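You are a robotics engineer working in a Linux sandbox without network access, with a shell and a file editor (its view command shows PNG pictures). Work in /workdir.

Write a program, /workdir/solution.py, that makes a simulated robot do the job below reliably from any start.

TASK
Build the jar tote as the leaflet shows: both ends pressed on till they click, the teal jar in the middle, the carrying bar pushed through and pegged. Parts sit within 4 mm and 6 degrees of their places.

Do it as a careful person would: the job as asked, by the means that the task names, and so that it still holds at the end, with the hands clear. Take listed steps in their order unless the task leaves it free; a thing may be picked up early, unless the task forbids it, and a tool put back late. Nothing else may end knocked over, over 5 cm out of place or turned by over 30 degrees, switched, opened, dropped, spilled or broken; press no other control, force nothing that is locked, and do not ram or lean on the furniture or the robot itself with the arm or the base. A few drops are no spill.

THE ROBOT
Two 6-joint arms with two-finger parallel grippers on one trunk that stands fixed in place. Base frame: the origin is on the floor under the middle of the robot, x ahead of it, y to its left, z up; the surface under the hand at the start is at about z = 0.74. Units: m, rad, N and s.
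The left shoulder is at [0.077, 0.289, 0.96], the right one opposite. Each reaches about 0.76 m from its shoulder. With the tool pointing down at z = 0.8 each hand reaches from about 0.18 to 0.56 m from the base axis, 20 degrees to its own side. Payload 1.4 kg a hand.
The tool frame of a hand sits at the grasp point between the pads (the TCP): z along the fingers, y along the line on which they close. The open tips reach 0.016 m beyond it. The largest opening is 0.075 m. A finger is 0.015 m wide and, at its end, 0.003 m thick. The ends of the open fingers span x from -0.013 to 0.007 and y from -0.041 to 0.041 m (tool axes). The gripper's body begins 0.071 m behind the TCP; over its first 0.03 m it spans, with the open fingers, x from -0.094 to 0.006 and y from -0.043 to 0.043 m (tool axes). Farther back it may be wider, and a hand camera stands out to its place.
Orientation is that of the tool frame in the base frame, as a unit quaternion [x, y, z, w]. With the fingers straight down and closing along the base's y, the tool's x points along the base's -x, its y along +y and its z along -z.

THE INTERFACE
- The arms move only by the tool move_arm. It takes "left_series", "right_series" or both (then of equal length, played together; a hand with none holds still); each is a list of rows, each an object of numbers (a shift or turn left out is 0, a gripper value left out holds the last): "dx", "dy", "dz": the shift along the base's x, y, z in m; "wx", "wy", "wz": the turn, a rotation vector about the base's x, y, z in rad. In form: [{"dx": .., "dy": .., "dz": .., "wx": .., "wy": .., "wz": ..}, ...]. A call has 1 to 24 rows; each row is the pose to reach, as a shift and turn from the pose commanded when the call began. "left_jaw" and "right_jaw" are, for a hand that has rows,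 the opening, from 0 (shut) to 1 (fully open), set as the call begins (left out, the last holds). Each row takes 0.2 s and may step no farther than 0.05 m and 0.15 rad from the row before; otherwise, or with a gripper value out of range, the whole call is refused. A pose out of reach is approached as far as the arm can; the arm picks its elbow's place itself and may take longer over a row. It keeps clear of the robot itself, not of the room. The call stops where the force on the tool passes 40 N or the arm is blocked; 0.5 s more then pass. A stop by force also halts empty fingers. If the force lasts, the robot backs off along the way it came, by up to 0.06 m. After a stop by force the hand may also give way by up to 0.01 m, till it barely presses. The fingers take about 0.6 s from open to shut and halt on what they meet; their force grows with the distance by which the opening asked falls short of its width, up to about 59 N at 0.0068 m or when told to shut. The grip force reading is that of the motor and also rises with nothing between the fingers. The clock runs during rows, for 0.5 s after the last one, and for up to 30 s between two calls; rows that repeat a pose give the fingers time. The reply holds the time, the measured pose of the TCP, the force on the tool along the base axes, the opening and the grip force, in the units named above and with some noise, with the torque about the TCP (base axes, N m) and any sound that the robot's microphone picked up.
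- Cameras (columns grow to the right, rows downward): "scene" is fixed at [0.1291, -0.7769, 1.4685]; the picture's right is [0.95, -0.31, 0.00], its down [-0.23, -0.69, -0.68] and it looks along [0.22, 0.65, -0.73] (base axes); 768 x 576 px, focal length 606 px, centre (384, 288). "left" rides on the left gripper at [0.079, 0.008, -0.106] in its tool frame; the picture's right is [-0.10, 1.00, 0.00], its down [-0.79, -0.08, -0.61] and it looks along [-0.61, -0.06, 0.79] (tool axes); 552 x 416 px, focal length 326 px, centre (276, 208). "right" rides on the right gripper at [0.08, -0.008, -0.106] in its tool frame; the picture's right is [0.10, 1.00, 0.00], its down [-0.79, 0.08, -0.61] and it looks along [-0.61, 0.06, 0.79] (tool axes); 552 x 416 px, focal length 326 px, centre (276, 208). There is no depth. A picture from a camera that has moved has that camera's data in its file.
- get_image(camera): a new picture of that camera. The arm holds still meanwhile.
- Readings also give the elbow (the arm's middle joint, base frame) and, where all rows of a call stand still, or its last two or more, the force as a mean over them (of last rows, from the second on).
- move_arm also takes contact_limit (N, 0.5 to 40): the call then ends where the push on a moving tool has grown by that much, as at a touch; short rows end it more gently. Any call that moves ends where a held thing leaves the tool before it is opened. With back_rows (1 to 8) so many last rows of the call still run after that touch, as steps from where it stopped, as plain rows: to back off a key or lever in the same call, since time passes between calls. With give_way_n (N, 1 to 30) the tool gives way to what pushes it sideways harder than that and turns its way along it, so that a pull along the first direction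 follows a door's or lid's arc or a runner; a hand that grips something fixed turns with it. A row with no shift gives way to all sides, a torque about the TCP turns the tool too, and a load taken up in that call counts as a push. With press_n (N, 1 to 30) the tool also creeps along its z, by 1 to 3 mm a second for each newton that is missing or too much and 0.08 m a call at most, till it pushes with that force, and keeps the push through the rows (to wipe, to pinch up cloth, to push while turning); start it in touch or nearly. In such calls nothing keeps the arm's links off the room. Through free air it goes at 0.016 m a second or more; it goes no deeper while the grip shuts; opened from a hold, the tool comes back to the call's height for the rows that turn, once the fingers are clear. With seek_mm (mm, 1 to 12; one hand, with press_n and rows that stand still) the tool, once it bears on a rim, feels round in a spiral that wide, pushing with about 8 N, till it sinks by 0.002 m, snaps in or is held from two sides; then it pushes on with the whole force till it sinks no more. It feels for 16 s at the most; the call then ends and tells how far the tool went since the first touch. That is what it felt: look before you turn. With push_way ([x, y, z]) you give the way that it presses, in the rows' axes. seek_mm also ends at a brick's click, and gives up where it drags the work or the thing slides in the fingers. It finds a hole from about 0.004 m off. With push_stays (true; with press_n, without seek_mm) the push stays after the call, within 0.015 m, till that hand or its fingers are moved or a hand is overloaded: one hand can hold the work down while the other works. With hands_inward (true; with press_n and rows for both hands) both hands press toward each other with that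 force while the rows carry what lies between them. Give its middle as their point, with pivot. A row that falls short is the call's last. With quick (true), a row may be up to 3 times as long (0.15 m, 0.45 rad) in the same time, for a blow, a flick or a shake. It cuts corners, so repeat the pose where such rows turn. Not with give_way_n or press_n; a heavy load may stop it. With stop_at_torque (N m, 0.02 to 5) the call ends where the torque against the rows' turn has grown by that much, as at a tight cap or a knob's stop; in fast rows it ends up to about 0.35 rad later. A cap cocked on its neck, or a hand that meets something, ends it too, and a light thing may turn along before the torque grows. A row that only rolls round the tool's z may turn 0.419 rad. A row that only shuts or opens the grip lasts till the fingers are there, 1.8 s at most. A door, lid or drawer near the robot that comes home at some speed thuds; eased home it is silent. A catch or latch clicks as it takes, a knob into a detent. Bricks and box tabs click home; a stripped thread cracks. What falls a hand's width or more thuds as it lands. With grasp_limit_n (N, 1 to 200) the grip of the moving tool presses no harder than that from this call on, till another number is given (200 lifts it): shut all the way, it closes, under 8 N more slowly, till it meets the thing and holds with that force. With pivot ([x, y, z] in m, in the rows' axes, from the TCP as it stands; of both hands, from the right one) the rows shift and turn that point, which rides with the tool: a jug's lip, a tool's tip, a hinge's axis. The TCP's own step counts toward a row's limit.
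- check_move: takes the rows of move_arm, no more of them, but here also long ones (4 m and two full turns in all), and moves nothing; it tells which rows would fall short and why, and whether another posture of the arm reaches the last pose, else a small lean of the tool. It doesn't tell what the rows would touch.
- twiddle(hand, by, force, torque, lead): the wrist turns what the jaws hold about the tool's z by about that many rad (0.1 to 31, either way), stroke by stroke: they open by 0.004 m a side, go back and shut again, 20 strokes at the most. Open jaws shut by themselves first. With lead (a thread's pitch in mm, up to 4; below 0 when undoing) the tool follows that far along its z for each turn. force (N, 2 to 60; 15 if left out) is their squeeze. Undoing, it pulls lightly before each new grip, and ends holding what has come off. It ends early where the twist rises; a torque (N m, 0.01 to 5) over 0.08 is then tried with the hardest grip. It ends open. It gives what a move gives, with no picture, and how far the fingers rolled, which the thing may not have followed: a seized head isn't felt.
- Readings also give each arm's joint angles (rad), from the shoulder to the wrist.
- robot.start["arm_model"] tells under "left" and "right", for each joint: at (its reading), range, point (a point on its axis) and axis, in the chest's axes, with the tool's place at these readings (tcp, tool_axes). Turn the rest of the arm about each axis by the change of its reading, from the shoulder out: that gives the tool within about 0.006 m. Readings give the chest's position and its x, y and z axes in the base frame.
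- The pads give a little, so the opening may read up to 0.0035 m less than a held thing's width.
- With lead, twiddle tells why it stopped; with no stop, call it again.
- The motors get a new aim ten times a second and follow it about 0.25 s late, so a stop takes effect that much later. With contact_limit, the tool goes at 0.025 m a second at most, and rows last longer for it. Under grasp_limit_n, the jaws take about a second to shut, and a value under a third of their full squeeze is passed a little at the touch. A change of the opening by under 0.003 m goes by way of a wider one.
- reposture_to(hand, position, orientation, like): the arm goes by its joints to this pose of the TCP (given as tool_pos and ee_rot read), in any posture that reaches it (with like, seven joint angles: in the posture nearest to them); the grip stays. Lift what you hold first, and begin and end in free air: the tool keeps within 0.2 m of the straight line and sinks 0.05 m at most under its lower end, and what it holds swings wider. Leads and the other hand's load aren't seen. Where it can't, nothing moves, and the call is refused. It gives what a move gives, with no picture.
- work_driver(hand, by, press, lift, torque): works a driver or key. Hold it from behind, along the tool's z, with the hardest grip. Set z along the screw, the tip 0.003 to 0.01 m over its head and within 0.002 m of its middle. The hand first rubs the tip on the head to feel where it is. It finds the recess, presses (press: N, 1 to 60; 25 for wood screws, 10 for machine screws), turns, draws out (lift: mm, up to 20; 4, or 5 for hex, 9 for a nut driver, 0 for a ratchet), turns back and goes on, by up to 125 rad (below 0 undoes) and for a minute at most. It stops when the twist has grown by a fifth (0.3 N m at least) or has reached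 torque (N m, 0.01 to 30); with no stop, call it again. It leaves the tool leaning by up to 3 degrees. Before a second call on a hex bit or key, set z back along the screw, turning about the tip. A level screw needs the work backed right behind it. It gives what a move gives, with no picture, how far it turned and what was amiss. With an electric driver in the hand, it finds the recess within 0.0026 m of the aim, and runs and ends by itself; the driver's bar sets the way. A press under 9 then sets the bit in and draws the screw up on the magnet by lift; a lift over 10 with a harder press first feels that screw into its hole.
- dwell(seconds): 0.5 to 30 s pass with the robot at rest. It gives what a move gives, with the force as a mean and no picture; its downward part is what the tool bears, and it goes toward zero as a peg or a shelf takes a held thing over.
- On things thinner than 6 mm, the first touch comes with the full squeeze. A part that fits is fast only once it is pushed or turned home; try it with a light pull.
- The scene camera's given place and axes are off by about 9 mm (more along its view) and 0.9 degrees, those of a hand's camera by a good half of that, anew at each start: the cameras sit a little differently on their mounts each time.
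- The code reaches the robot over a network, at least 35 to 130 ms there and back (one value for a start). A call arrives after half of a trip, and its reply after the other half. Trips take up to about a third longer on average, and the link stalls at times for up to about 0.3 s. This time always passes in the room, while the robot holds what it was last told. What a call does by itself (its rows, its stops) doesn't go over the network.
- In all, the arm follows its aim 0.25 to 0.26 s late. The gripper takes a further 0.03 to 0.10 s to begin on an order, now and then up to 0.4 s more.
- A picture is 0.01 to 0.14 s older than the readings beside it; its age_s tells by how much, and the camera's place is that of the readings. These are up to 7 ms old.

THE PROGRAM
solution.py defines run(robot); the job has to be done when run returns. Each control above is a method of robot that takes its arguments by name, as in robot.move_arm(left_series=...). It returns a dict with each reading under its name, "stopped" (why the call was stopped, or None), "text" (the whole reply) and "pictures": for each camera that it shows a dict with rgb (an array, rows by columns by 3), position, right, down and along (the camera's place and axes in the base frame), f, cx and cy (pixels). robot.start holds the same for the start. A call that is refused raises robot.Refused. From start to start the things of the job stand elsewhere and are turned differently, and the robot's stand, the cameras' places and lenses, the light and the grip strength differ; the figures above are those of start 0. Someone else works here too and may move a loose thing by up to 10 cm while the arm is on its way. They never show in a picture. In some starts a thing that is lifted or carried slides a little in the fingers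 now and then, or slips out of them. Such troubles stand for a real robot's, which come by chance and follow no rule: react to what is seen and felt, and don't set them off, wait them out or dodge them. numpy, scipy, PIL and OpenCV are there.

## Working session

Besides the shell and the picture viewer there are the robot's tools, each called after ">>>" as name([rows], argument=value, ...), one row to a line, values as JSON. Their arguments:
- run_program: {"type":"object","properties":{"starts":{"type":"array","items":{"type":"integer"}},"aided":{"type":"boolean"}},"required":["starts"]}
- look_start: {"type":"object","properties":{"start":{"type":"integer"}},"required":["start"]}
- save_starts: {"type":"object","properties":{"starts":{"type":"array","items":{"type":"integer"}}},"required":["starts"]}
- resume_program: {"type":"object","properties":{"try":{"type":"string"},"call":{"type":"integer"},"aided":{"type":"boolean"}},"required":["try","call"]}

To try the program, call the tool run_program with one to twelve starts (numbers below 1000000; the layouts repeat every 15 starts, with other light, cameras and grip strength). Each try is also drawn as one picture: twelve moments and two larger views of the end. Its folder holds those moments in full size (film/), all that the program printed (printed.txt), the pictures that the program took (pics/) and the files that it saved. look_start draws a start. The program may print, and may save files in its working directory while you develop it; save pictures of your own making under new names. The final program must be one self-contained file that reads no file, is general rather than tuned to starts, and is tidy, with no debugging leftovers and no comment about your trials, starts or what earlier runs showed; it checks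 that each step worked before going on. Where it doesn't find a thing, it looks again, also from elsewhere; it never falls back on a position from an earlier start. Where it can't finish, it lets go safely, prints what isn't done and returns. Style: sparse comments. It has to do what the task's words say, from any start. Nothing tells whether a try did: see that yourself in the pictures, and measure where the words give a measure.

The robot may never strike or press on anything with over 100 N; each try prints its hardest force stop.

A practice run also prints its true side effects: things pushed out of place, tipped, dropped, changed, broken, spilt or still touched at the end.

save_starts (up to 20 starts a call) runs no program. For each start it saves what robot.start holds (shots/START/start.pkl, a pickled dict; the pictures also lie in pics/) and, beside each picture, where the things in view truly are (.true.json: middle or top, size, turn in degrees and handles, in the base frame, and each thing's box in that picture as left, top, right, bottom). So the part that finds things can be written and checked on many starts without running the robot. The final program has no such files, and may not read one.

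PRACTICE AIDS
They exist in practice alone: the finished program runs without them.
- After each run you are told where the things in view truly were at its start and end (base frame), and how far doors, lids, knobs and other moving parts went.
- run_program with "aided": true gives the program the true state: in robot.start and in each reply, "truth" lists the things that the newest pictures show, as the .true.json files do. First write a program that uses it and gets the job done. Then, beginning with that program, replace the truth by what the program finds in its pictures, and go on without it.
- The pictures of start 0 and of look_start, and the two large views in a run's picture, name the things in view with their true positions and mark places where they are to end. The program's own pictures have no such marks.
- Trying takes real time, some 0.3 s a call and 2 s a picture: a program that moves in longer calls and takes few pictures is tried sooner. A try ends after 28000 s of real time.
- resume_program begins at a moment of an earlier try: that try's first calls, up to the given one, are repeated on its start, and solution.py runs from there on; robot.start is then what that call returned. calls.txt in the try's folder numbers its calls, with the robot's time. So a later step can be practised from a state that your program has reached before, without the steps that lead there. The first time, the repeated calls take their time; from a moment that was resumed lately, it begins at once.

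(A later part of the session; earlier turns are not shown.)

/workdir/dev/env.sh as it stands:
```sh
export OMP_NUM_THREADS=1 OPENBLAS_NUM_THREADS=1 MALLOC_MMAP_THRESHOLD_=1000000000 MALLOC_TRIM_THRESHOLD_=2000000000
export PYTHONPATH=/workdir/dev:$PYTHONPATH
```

```bash
cd /workdir/dev; . ./env.sh; sed -n 1,75p ../runs/034_start211/live.txt | cut -c1-200; python looks.py 034_start211 800 5 8b 8 8p
```

```text
[3 t7 c2] found floor [ 0.44 -0.08  0.75] [ 0. -0.  1.] 0.91 0.67 345 merit 0.09 0
[3 t7 c3] found slat [0.31 0.15 0.75] [0. 0. 1.] 0.99 0.84 107 merit 0.12 0
[3 t7 c3] found slat [ 0.58 -0.07  0.75] [ 0. -0.  1.] 0.79 0.89 99 merit 0.01 0
[3 t7 c3] found bar [ 0.46 -0.25  0.75] [-0.  0.  1.] 1.04 0.91 124 merit 0.12 0
[5 t11 c4] look right flo+0.90/0.6/337 sla+*0.95/0.8/128 sla+*0.78/0.9/142 bar+*1.00/0.9/50
[5 t11 c4] found full stand [0.54 0.22 0.83] [ 0. -0.  1.] 0.85 0.87 254 merit 0.00 0
[5 t11 c4] found slat [0.36 0.27 0.75] [-0.  0.  1.] 0.87 0.79 99 merit 0.09 0
[7 t16 c6] look right flo+0.89/0.7/202 sla+*1.00/0.8/101 sla+*0.86/0.8/40 bar+*1.02/0.9/136 sla+*0.94/0.8/26
[7 t16 c6] found teal jar [ 0.33 -0.33  0.77] [0. 0. 1.] 0.89 0.80 103 merit 0.11 0
[7 t16 c7] found jar [ 0.48 -0.34  0.77] [0. 0. 1.] 0.95 0.89 76 merit 0.07 0
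[7 t16 c7] found peg [ 0.33 -0.28  0.77] [ 0. -0.  1.] 0.96 0.60 31 merit 0.09 0
[8 t16 c8] look scene sla+*0.96/0.6/100 sla+*0.89/0.9/87 bar+*1.04/0.6/110 end+0.95/0.9/68 end+0.99/0.9/67 sla+*0.94/0.8/98 tea+0.96/0.7/56 jar+1.00/1.0/54 peg+0.93/0.5/20
[8 t16 c8] found slat [ 0.62 -0.04  0.75] [0. 0. 1.] 0.94 0.90 90 merit 0.07 0
[8 t16 c8] found block [ 0.35 -0.41  0.75] [0. 0. 1.] 0.85 0.88 67 merit 0.07 0
[8 t16 c9] found jar [ 0.59 -0.34  0.77] [-0.  0.  1.] 1.02 0.96 53 merit 0.12 0
[8 t16 c9] found peg [ 0.28 -0.47  0.77] [0. 0. 1.] 0.99 0.69 23 merit 0.12 0
[12 t27 c10] look right flo+0.79/0.7/261 sla?* sla+*0.81/0.9/102 bar+*0.94/0.7/138 sla?* tea+0.87/0.7/81 jar+1.00/0.9/66 peg+0.82/0.6/35 blo+0.71/0.9/86 jar+0.96/1.0/30 peg+0.93/0.5/17
[14 t30 c10] look right flo+0.93/0.8/88 sla?* sla+*0.76/0.9/84 bar+*0.97/0.6/80 sla?* jar+1.00/0.9/84 jar+1.01/1.0/64
[17 t37 c11] look left flo+0.83/0.7/183 sla+*1.02/0.7/97 sla+*0.92/0.9/69 bar+*0.89/0.5/58 end+0.78/0.8/107 end+0.81/0.8/157 sla+*1.01/0.7/71 tea+0.83/0.7/46 peg+0.84/0.4/23 blo+0.98/0.8/44 peg+0.82/0
[19 t40 c12] look left flo+0.85/0.7/340 sla?* sla+*0.90/0.8/112 bar+*0.89/0.5/100 end+1.03/0.9/16 end+0.87/0.8/158 sla?* tea+0.90/0.7/49 jar+0.90/0.7/45 peg+0.82/0.5/25 blo+0.91/0.8/51 peg-0.81/0.2/25
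[21 t44 c13] look left flo+0.79/0.7/46 sla+*1.00/0.8/144 sla?* bar?* end+0.74/0.8/101 end+0.50/0.5/44 sla+*0.96/0.8/192
[23 t48 c13] look left flo+0.82/0.7/217 sla+*0.98/0.8/176 sla+*0.82/0.8/33 bar?* sla+*0.97/0.8/154
[25 t51 c14] look left flo+0.78/0.7/214 sla+*1.00/0.9/52 sla+*0.87/0.9/117 bar?* end+0.78/0.8/104 end+0.77/0.7/45 sla+*0.96/0.8/179
[27 t54 c14] look left flo+0.73/0.7/99 sla?* sla+*0.88/0.9/94 bar?* end+0.87/0.8/155 end+0.78/0.8/113 sla?*
[31 t64 c15] look right flo+0.89/0.7/402 sla+*0.94/0.8/59 sla+*0.79/0.9/152 bar?* end+0.68/0.7/54 sla+*0.95/0.8/35
[33 t69 c17] look right flo+0.90/0.7/369 sla+*0.84/0.9/80 sla+*0.74/0.9/128 bar+*1.04/0.9/71 end+0.74/0.8/115 end+0.75/0.8/110 sla+*0.93/0.9/76 jar+0.99/0.9/88
[35 t74 c18] look right flo+0.88/0.6/192 sla+*0.97/0.8/119 sla?* bar+*0.77/0.9/116 sla+*0.88/0.8/77 tea+0.83/0.8/98 jar+0.95/0.9/66 peg+0.94/0.6/31 blo+0.79/0.6/36 jar+1.00/0.9/39
[36 t74 c20] look scene flo+0.95/0.6/163 sla+*1.00/0.7/75 sla+*0.93/0.9/104 bar+*1.04/0.6/111 end+0.91/0.9/91 end+0.99/0.9/46 sla+*0.95/0.8/98 tea+0.95/0.7/57 jar+1.00/1.0/54 peg+0.93/0.5/20 blo+0.81/
[36 t74 c21] found slat [ 0.62 -0.04  0.75] [0.   0.02 1.  ] 0.94 0.89 103 merit 0.13 0.25
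[36 t74 c21] watch 140 [1.11 1.18 1.19 1.3 ]
[39 t84 c22] look right flo+*0.77/0.7/332 sla+0.94/0.8/121 bar+0.97/0.7/115 sla+*0.99/0.9/175
[39 t84 c22] watch 157 [0.76 0.79 0.84 0.85]
[42 t94 c23] look right flo+*1.03/0.7/231 sla+0.88/0.9/266 bar+0.68/0.7/43 sla+*0.84/0.9/79
[42 t94 c23] verified slat 2 0 0.4577 [ 0.62 -0.04  0.75] [ 0. -0.  1.]
[62 t132 c27]    wide slat 0.63 112 -> 0.75 111 [-1.5  1.5  3.5 -0.3  1.4 -0.8]
[75 t156 c30]    wide end 0.52 43 -> 0.84 34 [33.7 25.5 27.2  0.  -0.5  0.4]
[80 t167 c30]    wide end 0.20 126 -> 0.87 168 [-47.3  10.7   7.3   0.    0.9  -0.8]
[88 t182 c32]    wide slat 0.40 35 -> 0.80 24 [-7.9 -4.9 -6.5  0.2 -5.   3.7]
[90 t186 c33] lacking ['stand'] 0.43 (np.float64(0.6150000000000003), np.float64(-0.03999999999999937))
[90 t186 c33] == checkpoint 
[90 t186 c33] holes 4 [ 0. -0.  1.]
[90 t186 c33] plan end 1.189 left [  0.   0. 146.] [ 0.77  0.   -0.64] tip 0
[92 t190 c33] look left end+*0.89/1.0/163 end+0.84/1.0/98
[92 t190 c33] confirm [0.03 1.61 1.41]
[94 t192 c33] look left end+*0.84/1.0/252 end+0.79/1.0/83
[94 t192 c33] confirm [-0.3   0.49  1.07]
[96 t196 c33] at grasp [ 0.7  0.7  0.5 -0.  -0.1 -0.2]
[97 t198 c33] width 0.0435
[99 t201 c33] look left end+*0.87/1.0/264 end+0.83/0.9/22
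[99 t201 c33] hold [ 0.4 -2.  -0.5  0.5  0.3 -0.5]
[99 t201 c33] == checkpoint 0
[99 t201 c33] holes 4 [ 0. -0.  1.]
[102 t209 c34] look left flo?* end+*0.93/1.0/267
[102 t209 c34]    hover [[-5.7, -4.1, -7.9], [-5.8, -4.1, -8.4]] tilt [-0.8  1.3  0.1] sd 1.72  F [-4.4  5.2 -2.5]
[104 t212 c34] look left flo?* end+*0.92/1.0/267
[104 t212 c34] watch 55 [0.38 0.4  0.41 0.43]
[106 t217 c35] look right flo+*0.92/0.7/147 sla+0.79/0.8/45 bar+0.80/0.7/213 end+*0.93/1.0/310 sla?0.30/0.9/34
[106 t217 c35]    view [[-3.2, -1.3, -4.7], [-3.2, -1.3, -4.9]] tilt [-0.2  0.7  0. ] sd 0.34  F [ 4.9 -4.4  0.4]
[106 t217 c35]    high [[-3.2, -1.3, -4.7], [-3.2, -1.3, -4.9]] tilt [-0.2  0.7  0. ] sd 0.34  F [ 4.9 -4.4  0.4]
[107 t219 c35]    near [[-3.4, -1.6, -1.1], [-3.5, -1.6, -1.3]] tilt [-0.3  0.7  0.2] sd 0.64  F [ 2.3 -2.1 -0.9]
[109 t222 c35]    near [[1.2, -1.6, 0.5], [1.3, -1.6, 0.3]] tilt [-0.3 -0.3 -0.1] sd 0.90  F [ 3.2 -2.8  0.6]
[111 t225 c35]    near [[-1.1, -1.1, -0.8], [-1.0, -1.1, -0.9]] tilt [-0.2  0.1 -0. ] sd 1.04  F [-1.   0.6 -1. ]
[112 t225 c35] look right flo+*0.91/0.7/140 sla+0.83/0.9/40 bar+0.84/0.8/213 end+*0.92/1.0/330 sla?0.29/0.9/34
[112 t225 c35]    seen [[-1.0, -0.9, 0.0], [-1.0, -0.9, -0.0]] tilt [-0.1  0.1  0.1] sd 0.31  F [-1.   0.6 -1. ]
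[113 t228 c35]    in [[0.2, 0.6, 2.0], [0.4, 0.6, 2.1]] tilt [ 0.1  0.1 -0.2] sd 0.56  F [ 2.2 -1.6  3.8]
[114 t229 c35]    press 4 [[-4.7, -2.0, -0.8], [-4.6, -2.0, -1.0]] tilt [-0.2  0.7 -0.1] sd 0.87  F [-1.7  1.1  2.2]
[115 t230 c35]    >>  snap 
[115 t230 c35]    press 8 [[-5.6, -1.3, -3.5], [-5.7, -1.3, -3.6]] tilt [-0.2  1.   0.1] sd 0.87  F [-4.9  4.9  7. ]
[119 t236 c35] look left flo?* end+*0.92/1.0/193
[120 t236 c36] look right flo+*0.91/0.7/133 sla+0.83/0.9/52 bar+0.84/0.8/214 end+*0.91/1.0/293 sla?0.36/0.9/37
[120 t236 c36] left [-0.  -0.1 -0.   0.   0.   0. ] 0 True
[120 t236 c36] == checkpoint 1
[120 t236 c36] holes 4 [ 0. -0.  1.]
[120 t236 c36] plan end 0.25 left [  0.   0. 146.] [ 0.5   0.   -0.87] tip 0
[124 t248 c36] look left end+*0.84/1.0/190
```

View /workdir/dev/m1.png

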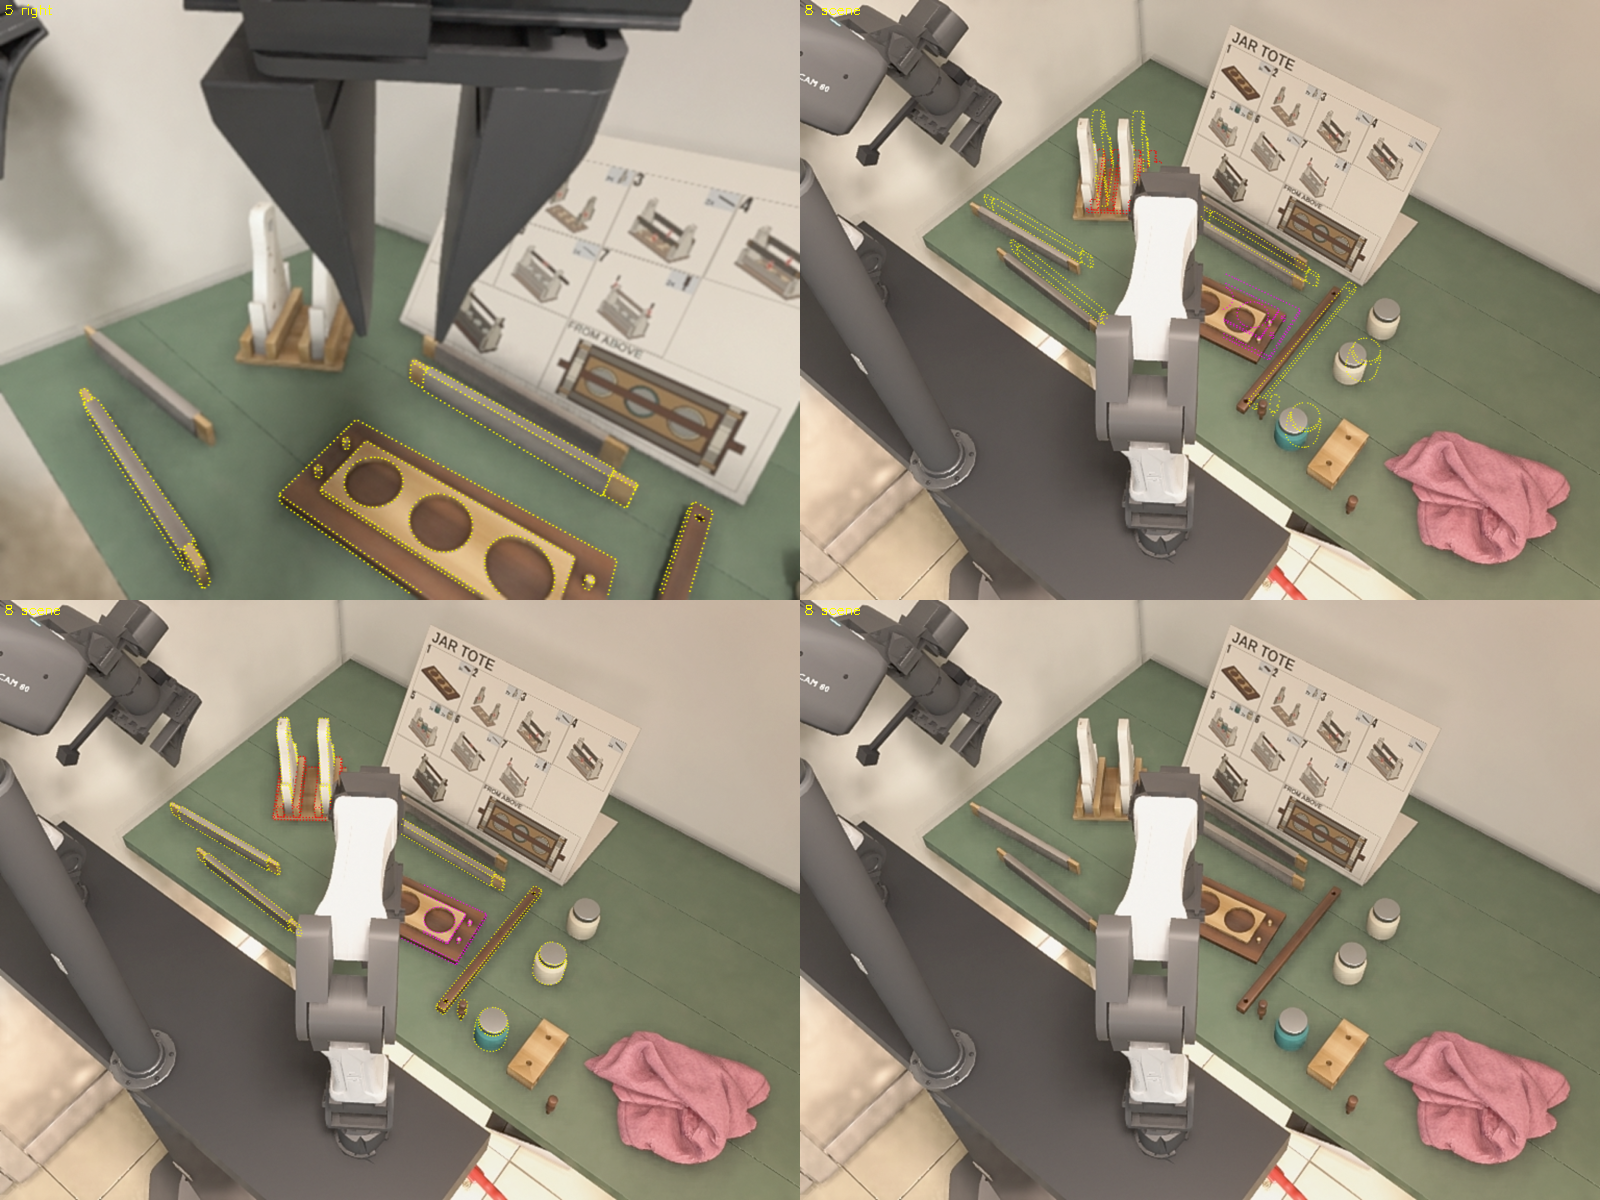

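```bash
cd /workdir/dev; . ./env.sh; awk -F'[][ ]' '$2>=425 && $2<=520' ../runs/034_start216/live.txt | cut -c1-190 | grep -v near | head -120
```

```text
[425 t786 c76]    in [[1.4, -0.2, 6.5]] tilt [-0.8 -0.6 -0.1] sd 0.47  F [-3.5 -1.2  2.5]
[426 t786 c76] look right flo+0.80/0.6/688 bar+*0.97/0.8/98 peg+*0.97/0.9/35
[426 t786 c76]    seen [[0.9, -0.8, 7.6]] tilt [-0.8 -0.6 -0.2] sd 0.38  F [-3.5 -1.2  2.5]
[428 t788 c76] look right flo+0.80/0.6/682 bar+*0.93/0.8/100 peg+*0.98/0.9/35
[429 t788 c76] look right flo+0.80/0.6/683 bar+*0.93/0.8/100 peg+*1.00/0.9/34
[429 t788 c77] watch 200 [0.58 0.59 0.59 0.61]
[432 t796 c77] look left flo+0.87/0.7/520 bar+*0.93/0.6/57 peg-*0.49/0.6/35
[433 t796 c77] look right flo+0.80/0.6/691 bar+*0.95/0.8/101 peg+*0.94/0.8/34
[433 t796 c77]    view [[-0.5, -1.2, 0.9]] tilt [-0.3  0.3 -0.4] sd 0.31  F [ 0.3  0.  -1.2]
[433 t796 c77]    high [[-0.5, -1.2, 0.9]] tilt [-0.3  0.3 -0.4] sd 0.31  F [ 0.3  0.  -1.2]
[437 t802 c77] look right flo+0.81/0.6/691 bar+*0.93/0.8/96 peg+*0.94/0.8/36
[437 t802 c77]    seen [[-0.0, -0.4, 1.1]] tilt [-0.   0.1 -0.5] sd 0.29  F [-0.5 -0.5  1.1]
[439 t809 c77]    in [[2.4, -1.2, 7.2]] tilt [-0.8 -1.2 -0.7] sd 0.46  F [-4.2 -0.6  1.9]
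[440 t809 c78] look right flo+0.82/0.6/694 bar+*0.94/0.8/106 peg+*1.00/0.9/36
[440 t809 c78]    seen [[2.1, -1.6, 8.4]] tilt [-0.8 -1.3 -0.8] sd 0.30  F [-4.2 -0.6  1.9]
[442 t812 c78] look right flo+0.81/0.6/691 bar+*0.93/0.8/105 peg+*0.95/0.8/36
[443 t812 c78] look right flo+0.81/0.6/693 bar+*0.92/0.8/105 peg+*0.97/0.9/36
[443 t812 c78]    high [[0.6, -1.0, -0.3]] tilt [-0.2 -0.3 -0.6] sd 0.34  F [-0.3  0.2 -0.7]
[445 t814 c78] look right flo+0.83/0.6/690 bar+*0.92/0.8/99 peg+*0.98/0.9/37
[445 t814 c78]    seen [[-0.0, -0.1, -0.1]] tilt [ 0.1 -0.  -0.4] sd 0.28  F [-0.3 -1.   2.5]
[447 t821 c78]    in [[2.0, -0.6, 7.7]] tilt [-0.3 -1.1 -0.8] sd 0.44  F [-4.2 -0.2  2.6]
[448 t821 c79] look right flo+0.82/0.6/690 bar+*0.93/0.8/104 peg+*0.92/0.8/37
[448 t821 c79]    seen [[1.3, -1.0, 8.8]] tilt [-0.3 -1.2 -0.8] sd 0.29  F [-4.2 -0.2  2.6]
[450 t824 c79] look right flo+0.83/0.6/691 bar+*0.92/0.8/101 peg+*0.97/0.8/37
[451 t824 c79] look right flo+0.83/0.6/691 bar+*0.92/0.8/101 peg+*1.00/0.8/37
[451 t824 c79] watch 200 [0.57 0.58 0.6  0.6 ]
[455 t836 c80] look left flo+0.79/0.5/526 bar+*0.97/0.7/128 peg-*0.45/0.7/29
[456 t836 c80] look right flo+0.82/0.6/692 bar+*0.94/0.8/101 peg+*0.95/0.8/37
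[456 t836 c80]    view [[-0.0, -3.6, 1.7]] tilt [-0.3  0.2 -0.7] sd 0.30  F [-0.6  0.3 -1.8]
[456 t836 c80]    high [[-0.0, -3.6, 1.7]] tilt [-0.3  0.2 -0.7] sd 0.30  F [-0.6  0.3 -1.8]
[460 t842 c80] look right flo+0.80/0.6/699 bar+*0.95/0.8/100 peg+*0.96/0.8/37
[460 t842 c80]    seen [[0.5, 0.0, 1.8]] tilt [ 0.  -0.2 -0.5] sd 0.23  F [-0.6  0.7  1.1]
[462 t849 c80]    in [[1.3, -0.6, 7.9]] tilt [-0.5 -0.7 -0.8] sd 0.43  F [-1.7 -0.6  2.9]
[463 t849 c80] look right flo+0.80/0.6/688 bar+*0.98/0.8/104 peg+*0.98/0.9/37
[463 t849 c80]    seen [[1.0, -1.0, 8.8]] tilt [-0.5 -0.7 -0.7] sd 0.27  F [-1.7 -0.6  2.9]
[465 t851 c80] look right flo+0.81/0.6/691 bar+*0.95/0.8/103 peg+*0.98/0.9/37
[466 t851 c81] look right flo+0.81/0.6/698 bar+*0.95/0.8/103 peg+*0.99/0.9/37
[466 t851 c81]    high [[0.3, -1.6, 0.1]] tilt [-0.2 -0.1 -0.4] sd 0.34  F [-0.4 -0.4 -1.4]
[470 t856 c81] look right flo+0.83/0.6/700 bar+*0.96/0.8/99 peg+*0.98/0.8/37
[470 t856 c81]    seen [[-0.1, -0.3, 0.4]] tilt [ 0.1  0.1 -0.4] sd 0.24  F [0.2 1.1 0.5]
[472 t864 c81]    in [[3.4, -0.8, 8.0]] tilt [-0.5 -1.5 -0.8] sd 0.47  F [-3.7 -0.3  3.3]
[473 t864 c81] look right flo+0.81/0.6/699 bar+*0.96/0.8/102 peg+*1.00/0.9/37
[473 t864 c81]    seen [[2.9, -0.7, 8.9]] tilt [-0.4 -1.5 -0.8] sd 0.28  F [-3.7 -0.3  3.3]
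[475 t866 c81] look right flo+0.82/0.6/697 bar+*0.92/0.8/103 peg+*0.99/0.9/36
[476 t866 c82] look right flo+0.81/0.6/696 bar+*0.93/0.8/102 peg+*0.97/0.8/36
[476 t866 c82] watch 203 [0.55 0.56 0.57 0.58]
[478 t870 c82] look left flo+0.87/0.7/871 bar+*0.96/0.8/201 peg-*0.49/0.6/40
[479 t870 c82] look right flo+0.82/0.6/699 bar+*0.93/0.7/106 peg+*0.98/0.9/36
[479 t870 c82]    view [[0.2, -0.7, -1.0]] tilt [ 0.2  0.  -0.6] sd 0.30  F [ 0.2  0.5 -1. ]
[479 t870 c82]    high [[0.2, -0.7, -1.0]] tilt [ 0.2  0.  -0.6] sd 0.30  F [ 0.2  0.5 -1. ]
[481 t873 c83] look right flo+0.81/0.6/692 bar+*0.92/0.7/99 peg+*0.98/0.9/36
[481 t873 c83]    seen [[0.2, -0.3, 0.4]] tilt [ 0.1 -0.  -0.5] sd 0.21  F [0.5 0.7 1.6]
[483 t880 c83]    in [[1.6, -0.2, 7.7]] tilt [-0.5 -1.  -0.9] sd 0.45  F [-4.4 -0.1  3.4]
[484 t880 c83] look right flo+0.80/0.6/685 bar+*0.93/0.7/101 peg+*0.98/0.8/36
[484 t880 c83]    seen [[0.8, -0.9, 8.6]] tilt [-0.5 -1.1 -1. ] sd 0.28  F [-4.4 -0.1  3.4]
[486 t883 c83] look right flo+0.82/0.6/697 bar+*0.93/0.7/106 peg+*0.96/0.9/36
[486 t883 c83] TROUBLE the peg does not go in
[486 t883 c83] == checkpoint 25
[486 t883 c83] holes 4 [0. 0. 1.]
[486 t883 c88] regrasp inf 18.14 66
[492 t910 c89] look right flo+0.83/0.7/657 peg+*0.72/0.6/37
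[496 t917 c89] look right flo+0.82/0.7/663 peg-*0.47/0.6/46
[496 t917 c89] == checkpoint 26
[496 t917 c89] holes 4 [0. 0. 1.]
[496 t917 c89] plan bar 0.6542 right [-45.   0.   2.] [ 0.26  0.   -0.97] tip 0
[499 t923 c89] look right flo+0.77/0.5/639 bar+*0.96/0.9/163
[499 t923 c89] confirm [ 0.32 -1.42  1.05]
[501 t926 c90] look right flo+0.78/0.5/554 bar+*0.90/0.8/130
[501 t926 c90] confirm [ 0.12 -1.16 -0.27]
[502 t928 c90] at grasp [ 0.1 -0.6  0.1 -0.1  0.   0. ]
[503 t930 c90] width 0.0151
[504 t930 c90] look right flo+0.80/0.5/464 bar+*1.00/0.7/65
[504 t930 c90] hold [-1.5 -0.4 -0.4  0.2  0.1  0.5]
[504 t930 c90] == checkpoint 27
[504 t930 c90] holes 4 [-0.  0.  1.]
[505 t930 c90] look right flo+*0.82/0.3/328 bar+*1.01/0.7/65 end+*0.79/0.7/105 end?* peg-0.24/0.3/47
[505 t930 c90]    hover [[6.8, -0.8, -0.5]] tilt [-0.2 -0.2 -0.2] sd 1.32 [np.float64(-0.7), np.float64(0.0)] F [ 0.6 -0.7  1.1]
[507 t932 c91] look right flo+*0.81/0.3/356 bar+*0.99/0.7/74 end+*0.85/0.6/98 end?* peg-0.26/0.3/47
[507 t932 c91]    high [[3.5, -1.2, -0.4]] tilt [ 0.1 -0.3 -0.3] sd 1.28 [np.float64(-0.5), np.float64(0.0)] F [-0.7 -2.2  0.1]
[509 t934 c91] look right flo+*0.83/0.3/318 bar+*0.99/0.7/63 end+*0.73/0.7/107 end?* peg-0.30/0.3/47
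[509 t934 c91]    seen [[-0.8, -1.1, 0.1]] tilt [ 0.1 -0.2 -0.3] sd 1.26 [np.float64(-0.4), np.float64(0.0)] F [4.8 2.7 0. ]
[510 t935 c91]    in [[-1.3, 0.2, -0.4]] tilt [ 0.  -0.2 -0.1] sd 1.27 [np.float64(-0.4), np.float64(0.0)] F [ 2.8  2.  -0.5]
[511 t935 c92] look right flo+*0.82/0.3/298 bar+*0.99/0.7/59 end+*0.80/0.6/116 end?* peg-0.22/0.3/47
[511 t935 c92]    seen [[-0.5, -0.8, -0.2]] tilt [ 0.  -0.  -0.2] sd 1.24 [np.float64(0.4), np.float64(0.0)] F [ 2.8  2.  -0.5]
[515 t941 c92] look right flo+*0.76/0.4/491 bar+*0.93/0.9/151 end+*0.89/0.6/57 end+*1.01/0.8/28 peg-0.28/0.3/42
[515 t941 c92] left [-0.2 -0.3 -0.1 -0.1 -0.  -0. ] 0 True
[515 t941 c92] == checkpoint 28
[515 t941 c92] lost peg [ 0.3  -0.04  0.77]
[517 t946 c93] found peg [ 0.3  -0.07  0.75] [-1.   -0.01  0.03] 1.02 0.73 37 merit 0.11 0.25
[517 t946 c94] watch 107 [0.84 0.84 0.89 0.92]
[520 t953 c94] look right flo+*0.80/0.5/364 peg+*0.82/0.7/75
[520 t953 c95] watch 118 [0.62 0.64 0.65 0.66]
```

```bash
cd /workdir/dev; . ./env.sh; awk -F'[][ ]' '$2>=385 && $2<=426' ../runs/034_start216/live.txt | cut -c1-190 | grep -v near | head -70; python looks.py 034_start216 800 426 478 478p 484p
```

```text
[385 t716 c72] look left flo+0.94/1.0/204 bar+*0.93/0.7/55 peg+*0.91/0.7/74
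[385 t716 c72]    hover [[-0.8, 2.2, 1.3]] tilt [ 0.3  0.3 -0.1] sd 0.73  F [-3.6  0.4 -1.3]
[387 t718 c73] look left flo+0.95/0.9/243 bar+*0.95/0.8/80 peg+*0.89/0.6/74
[387 t718 c73]    high [[-0.4, -0.7, -0.6]] tilt [-0.2  0.2 -0. ] sd 0.64  F [ 1.1 -0.6  0.9]
[391 t723 c73] look left flo+0.95/1.0/222 bar+*0.95/0.6/74 peg+*0.83/0.7/75
[391 t723 c73]    seen [[0.2, -0.1, 1.3]] tilt [-0.1 -0.1  0. ] sd 0.61  F [0.9 0.4 1.9]
[393 t730 c73]    in [[0.6, 0.5, -0.8]] tilt [ 0.2 -0.2  0. ] sd 0.70  F [-3.2 -0.7 -1.3]
[394 t730 c73] look left flo+0.95/0.9/226 bar+*0.96/0.8/61 peg+*0.79/0.6/63
[394 t730 c73]    seen [[-0.1, 1.0, -1.1]] tilt [ 0.2 -0.2 -0. ] sd 0.89  F [-3.2 -0.7 -1.3]
[395 t733 c73]    in [[-0.8, 0.3, 1.3]] tilt [-0.2  0.3  0.1] sd 0.95  F [ 0.2 -0.6  1.1]
[396 t733 c73] look left flo+0.93/0.9/230 bar+*0.92/0.7/58 peg+*0.83/0.7/54
[396 t733 c73]    seen [[-0.2, 0.4, 1.4]] tilt [-0.1  0.3  0.1] sd 0.99  F [ 0.2 -0.6  1.1]
[397 t736 c73]    in [[-0.3, 0.6, -0.0]] tilt [ 0.  -0.1  0. ] sd 1.08  F [0.4 1.1 1. ]
[398 t736 c74] look left flo+0.91/0.9/243 bar+*0.96/0.7/49 peg+*0.77/0.6/31
[398 t736 c74]    seen [[-0.7, 0.7, 0.0]] tilt [ 0.  -0.  -0.1] sd 1.12  F [0.4 1.1 1. ]
[402 t741 c74] look left flo+0.92/1.0/239 bar+*0.98/0.7/67 peg+*0.86/0.8/57
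[402 t741 c74] left [ 1.  -1.1  0.1  0.8  0.1 -0. ] 0 True
[402 t741 c74] == checkpoint 23
[402 t741 c74] holes 4 [-0.    0.01  1.  ]
[402 t741 c74] plan peg 1.356 right [ 3.06  0.   47.57] [-0.77  0.   -0.64] tip 0
[407 t754 c75] look right blo+1.02/0.9/124 peg+*0.71/0.7/46
[407 t754 c75] confirm [-0.33 -2.62  0.52]
[409 t757 c75] look right blo+1.01/0.9/149 peg+*0.68/0.7/54
[409 t757 c75] confirm [ 0.5  -1.75  0.65]
[410 t760 c75] at grasp [ 0.   1.1  0.2  0.3  0.2 -0.3]
[411 t762 c75] width 0.0125
[413 t765 c75]    wide peg 0.65 36 -> 0.96 31 [  2.3 -10.3  -6.   13.8   2.7   0.7]
[413 t765 c75] look right blo+1.01/0.9/118 peg+*0.96/0.9/31
[413 t765 c75] hold [11.8  0.5  1.7 -0.5 14.  -0.4]
[413 t765 c75] == checkpoint 24
[413 t765 c75] holes 4 [-0.    0.01  1.  ]
[416 t771 c75] look right flo+0.78/0.6/695 bar+*0.92/0.8/108 peg+*0.93/0.8/35
[416 t771 c75]    hover [[0.6, 0.2, -0.3]] tilt [ 0.1  0.3 -0.3] sd 0.55  F [-2.4 -1.2 -0.2]
[418 t773 c76] look right flo+0.79/0.6/697 bar+*0.94/0.8/100 peg+*0.95/0.9/34
[418 t773 c76]    high [[0.3, 0.5, 1.4]] tilt [0.1 0.2 0.1] sd 0.47  F [-1.8  0.4  0.4]
[420 t776 c76] look right flo+0.80/0.6/685 bar+*0.93/0.8/95 peg+*0.94/0.9/36
[420 t776 c76]    seen [[-0.7, -0.5, 2.0]] tilt [-0.  -0.1 -0.2] sd 0.43  F [ 0.4 -0.1  1.9]
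[423 t779 c76] look right flo+0.80/0.6/686 bar+*0.94/0.8/96 peg+*0.98/0.9/35
[423 t779 c76]    seen [[-0.1, -0.1, 2.0]] tilt [ 0.  -0.1 -0.2] sd 0.39  F [ 0.1 -0.4  0.7]
[425 t786 c76]    in [[1.4, -0.2, 6.5]] tilt [-0.8 -0.6 -0.1] sd 0.47  F [-3.5 -1.2  2.5]
[426 t786 c76] look right flo+0.80/0.6/688 bar+*0.97/0.8/98 peg+*0.97/0.9/35
[426 t786 c76]    seen [[0.9, -0.8, 7.6]] tilt [-0.8 -0.6 -0.2] sd 0.38  F [-3.5 -1.2  2.5]
```

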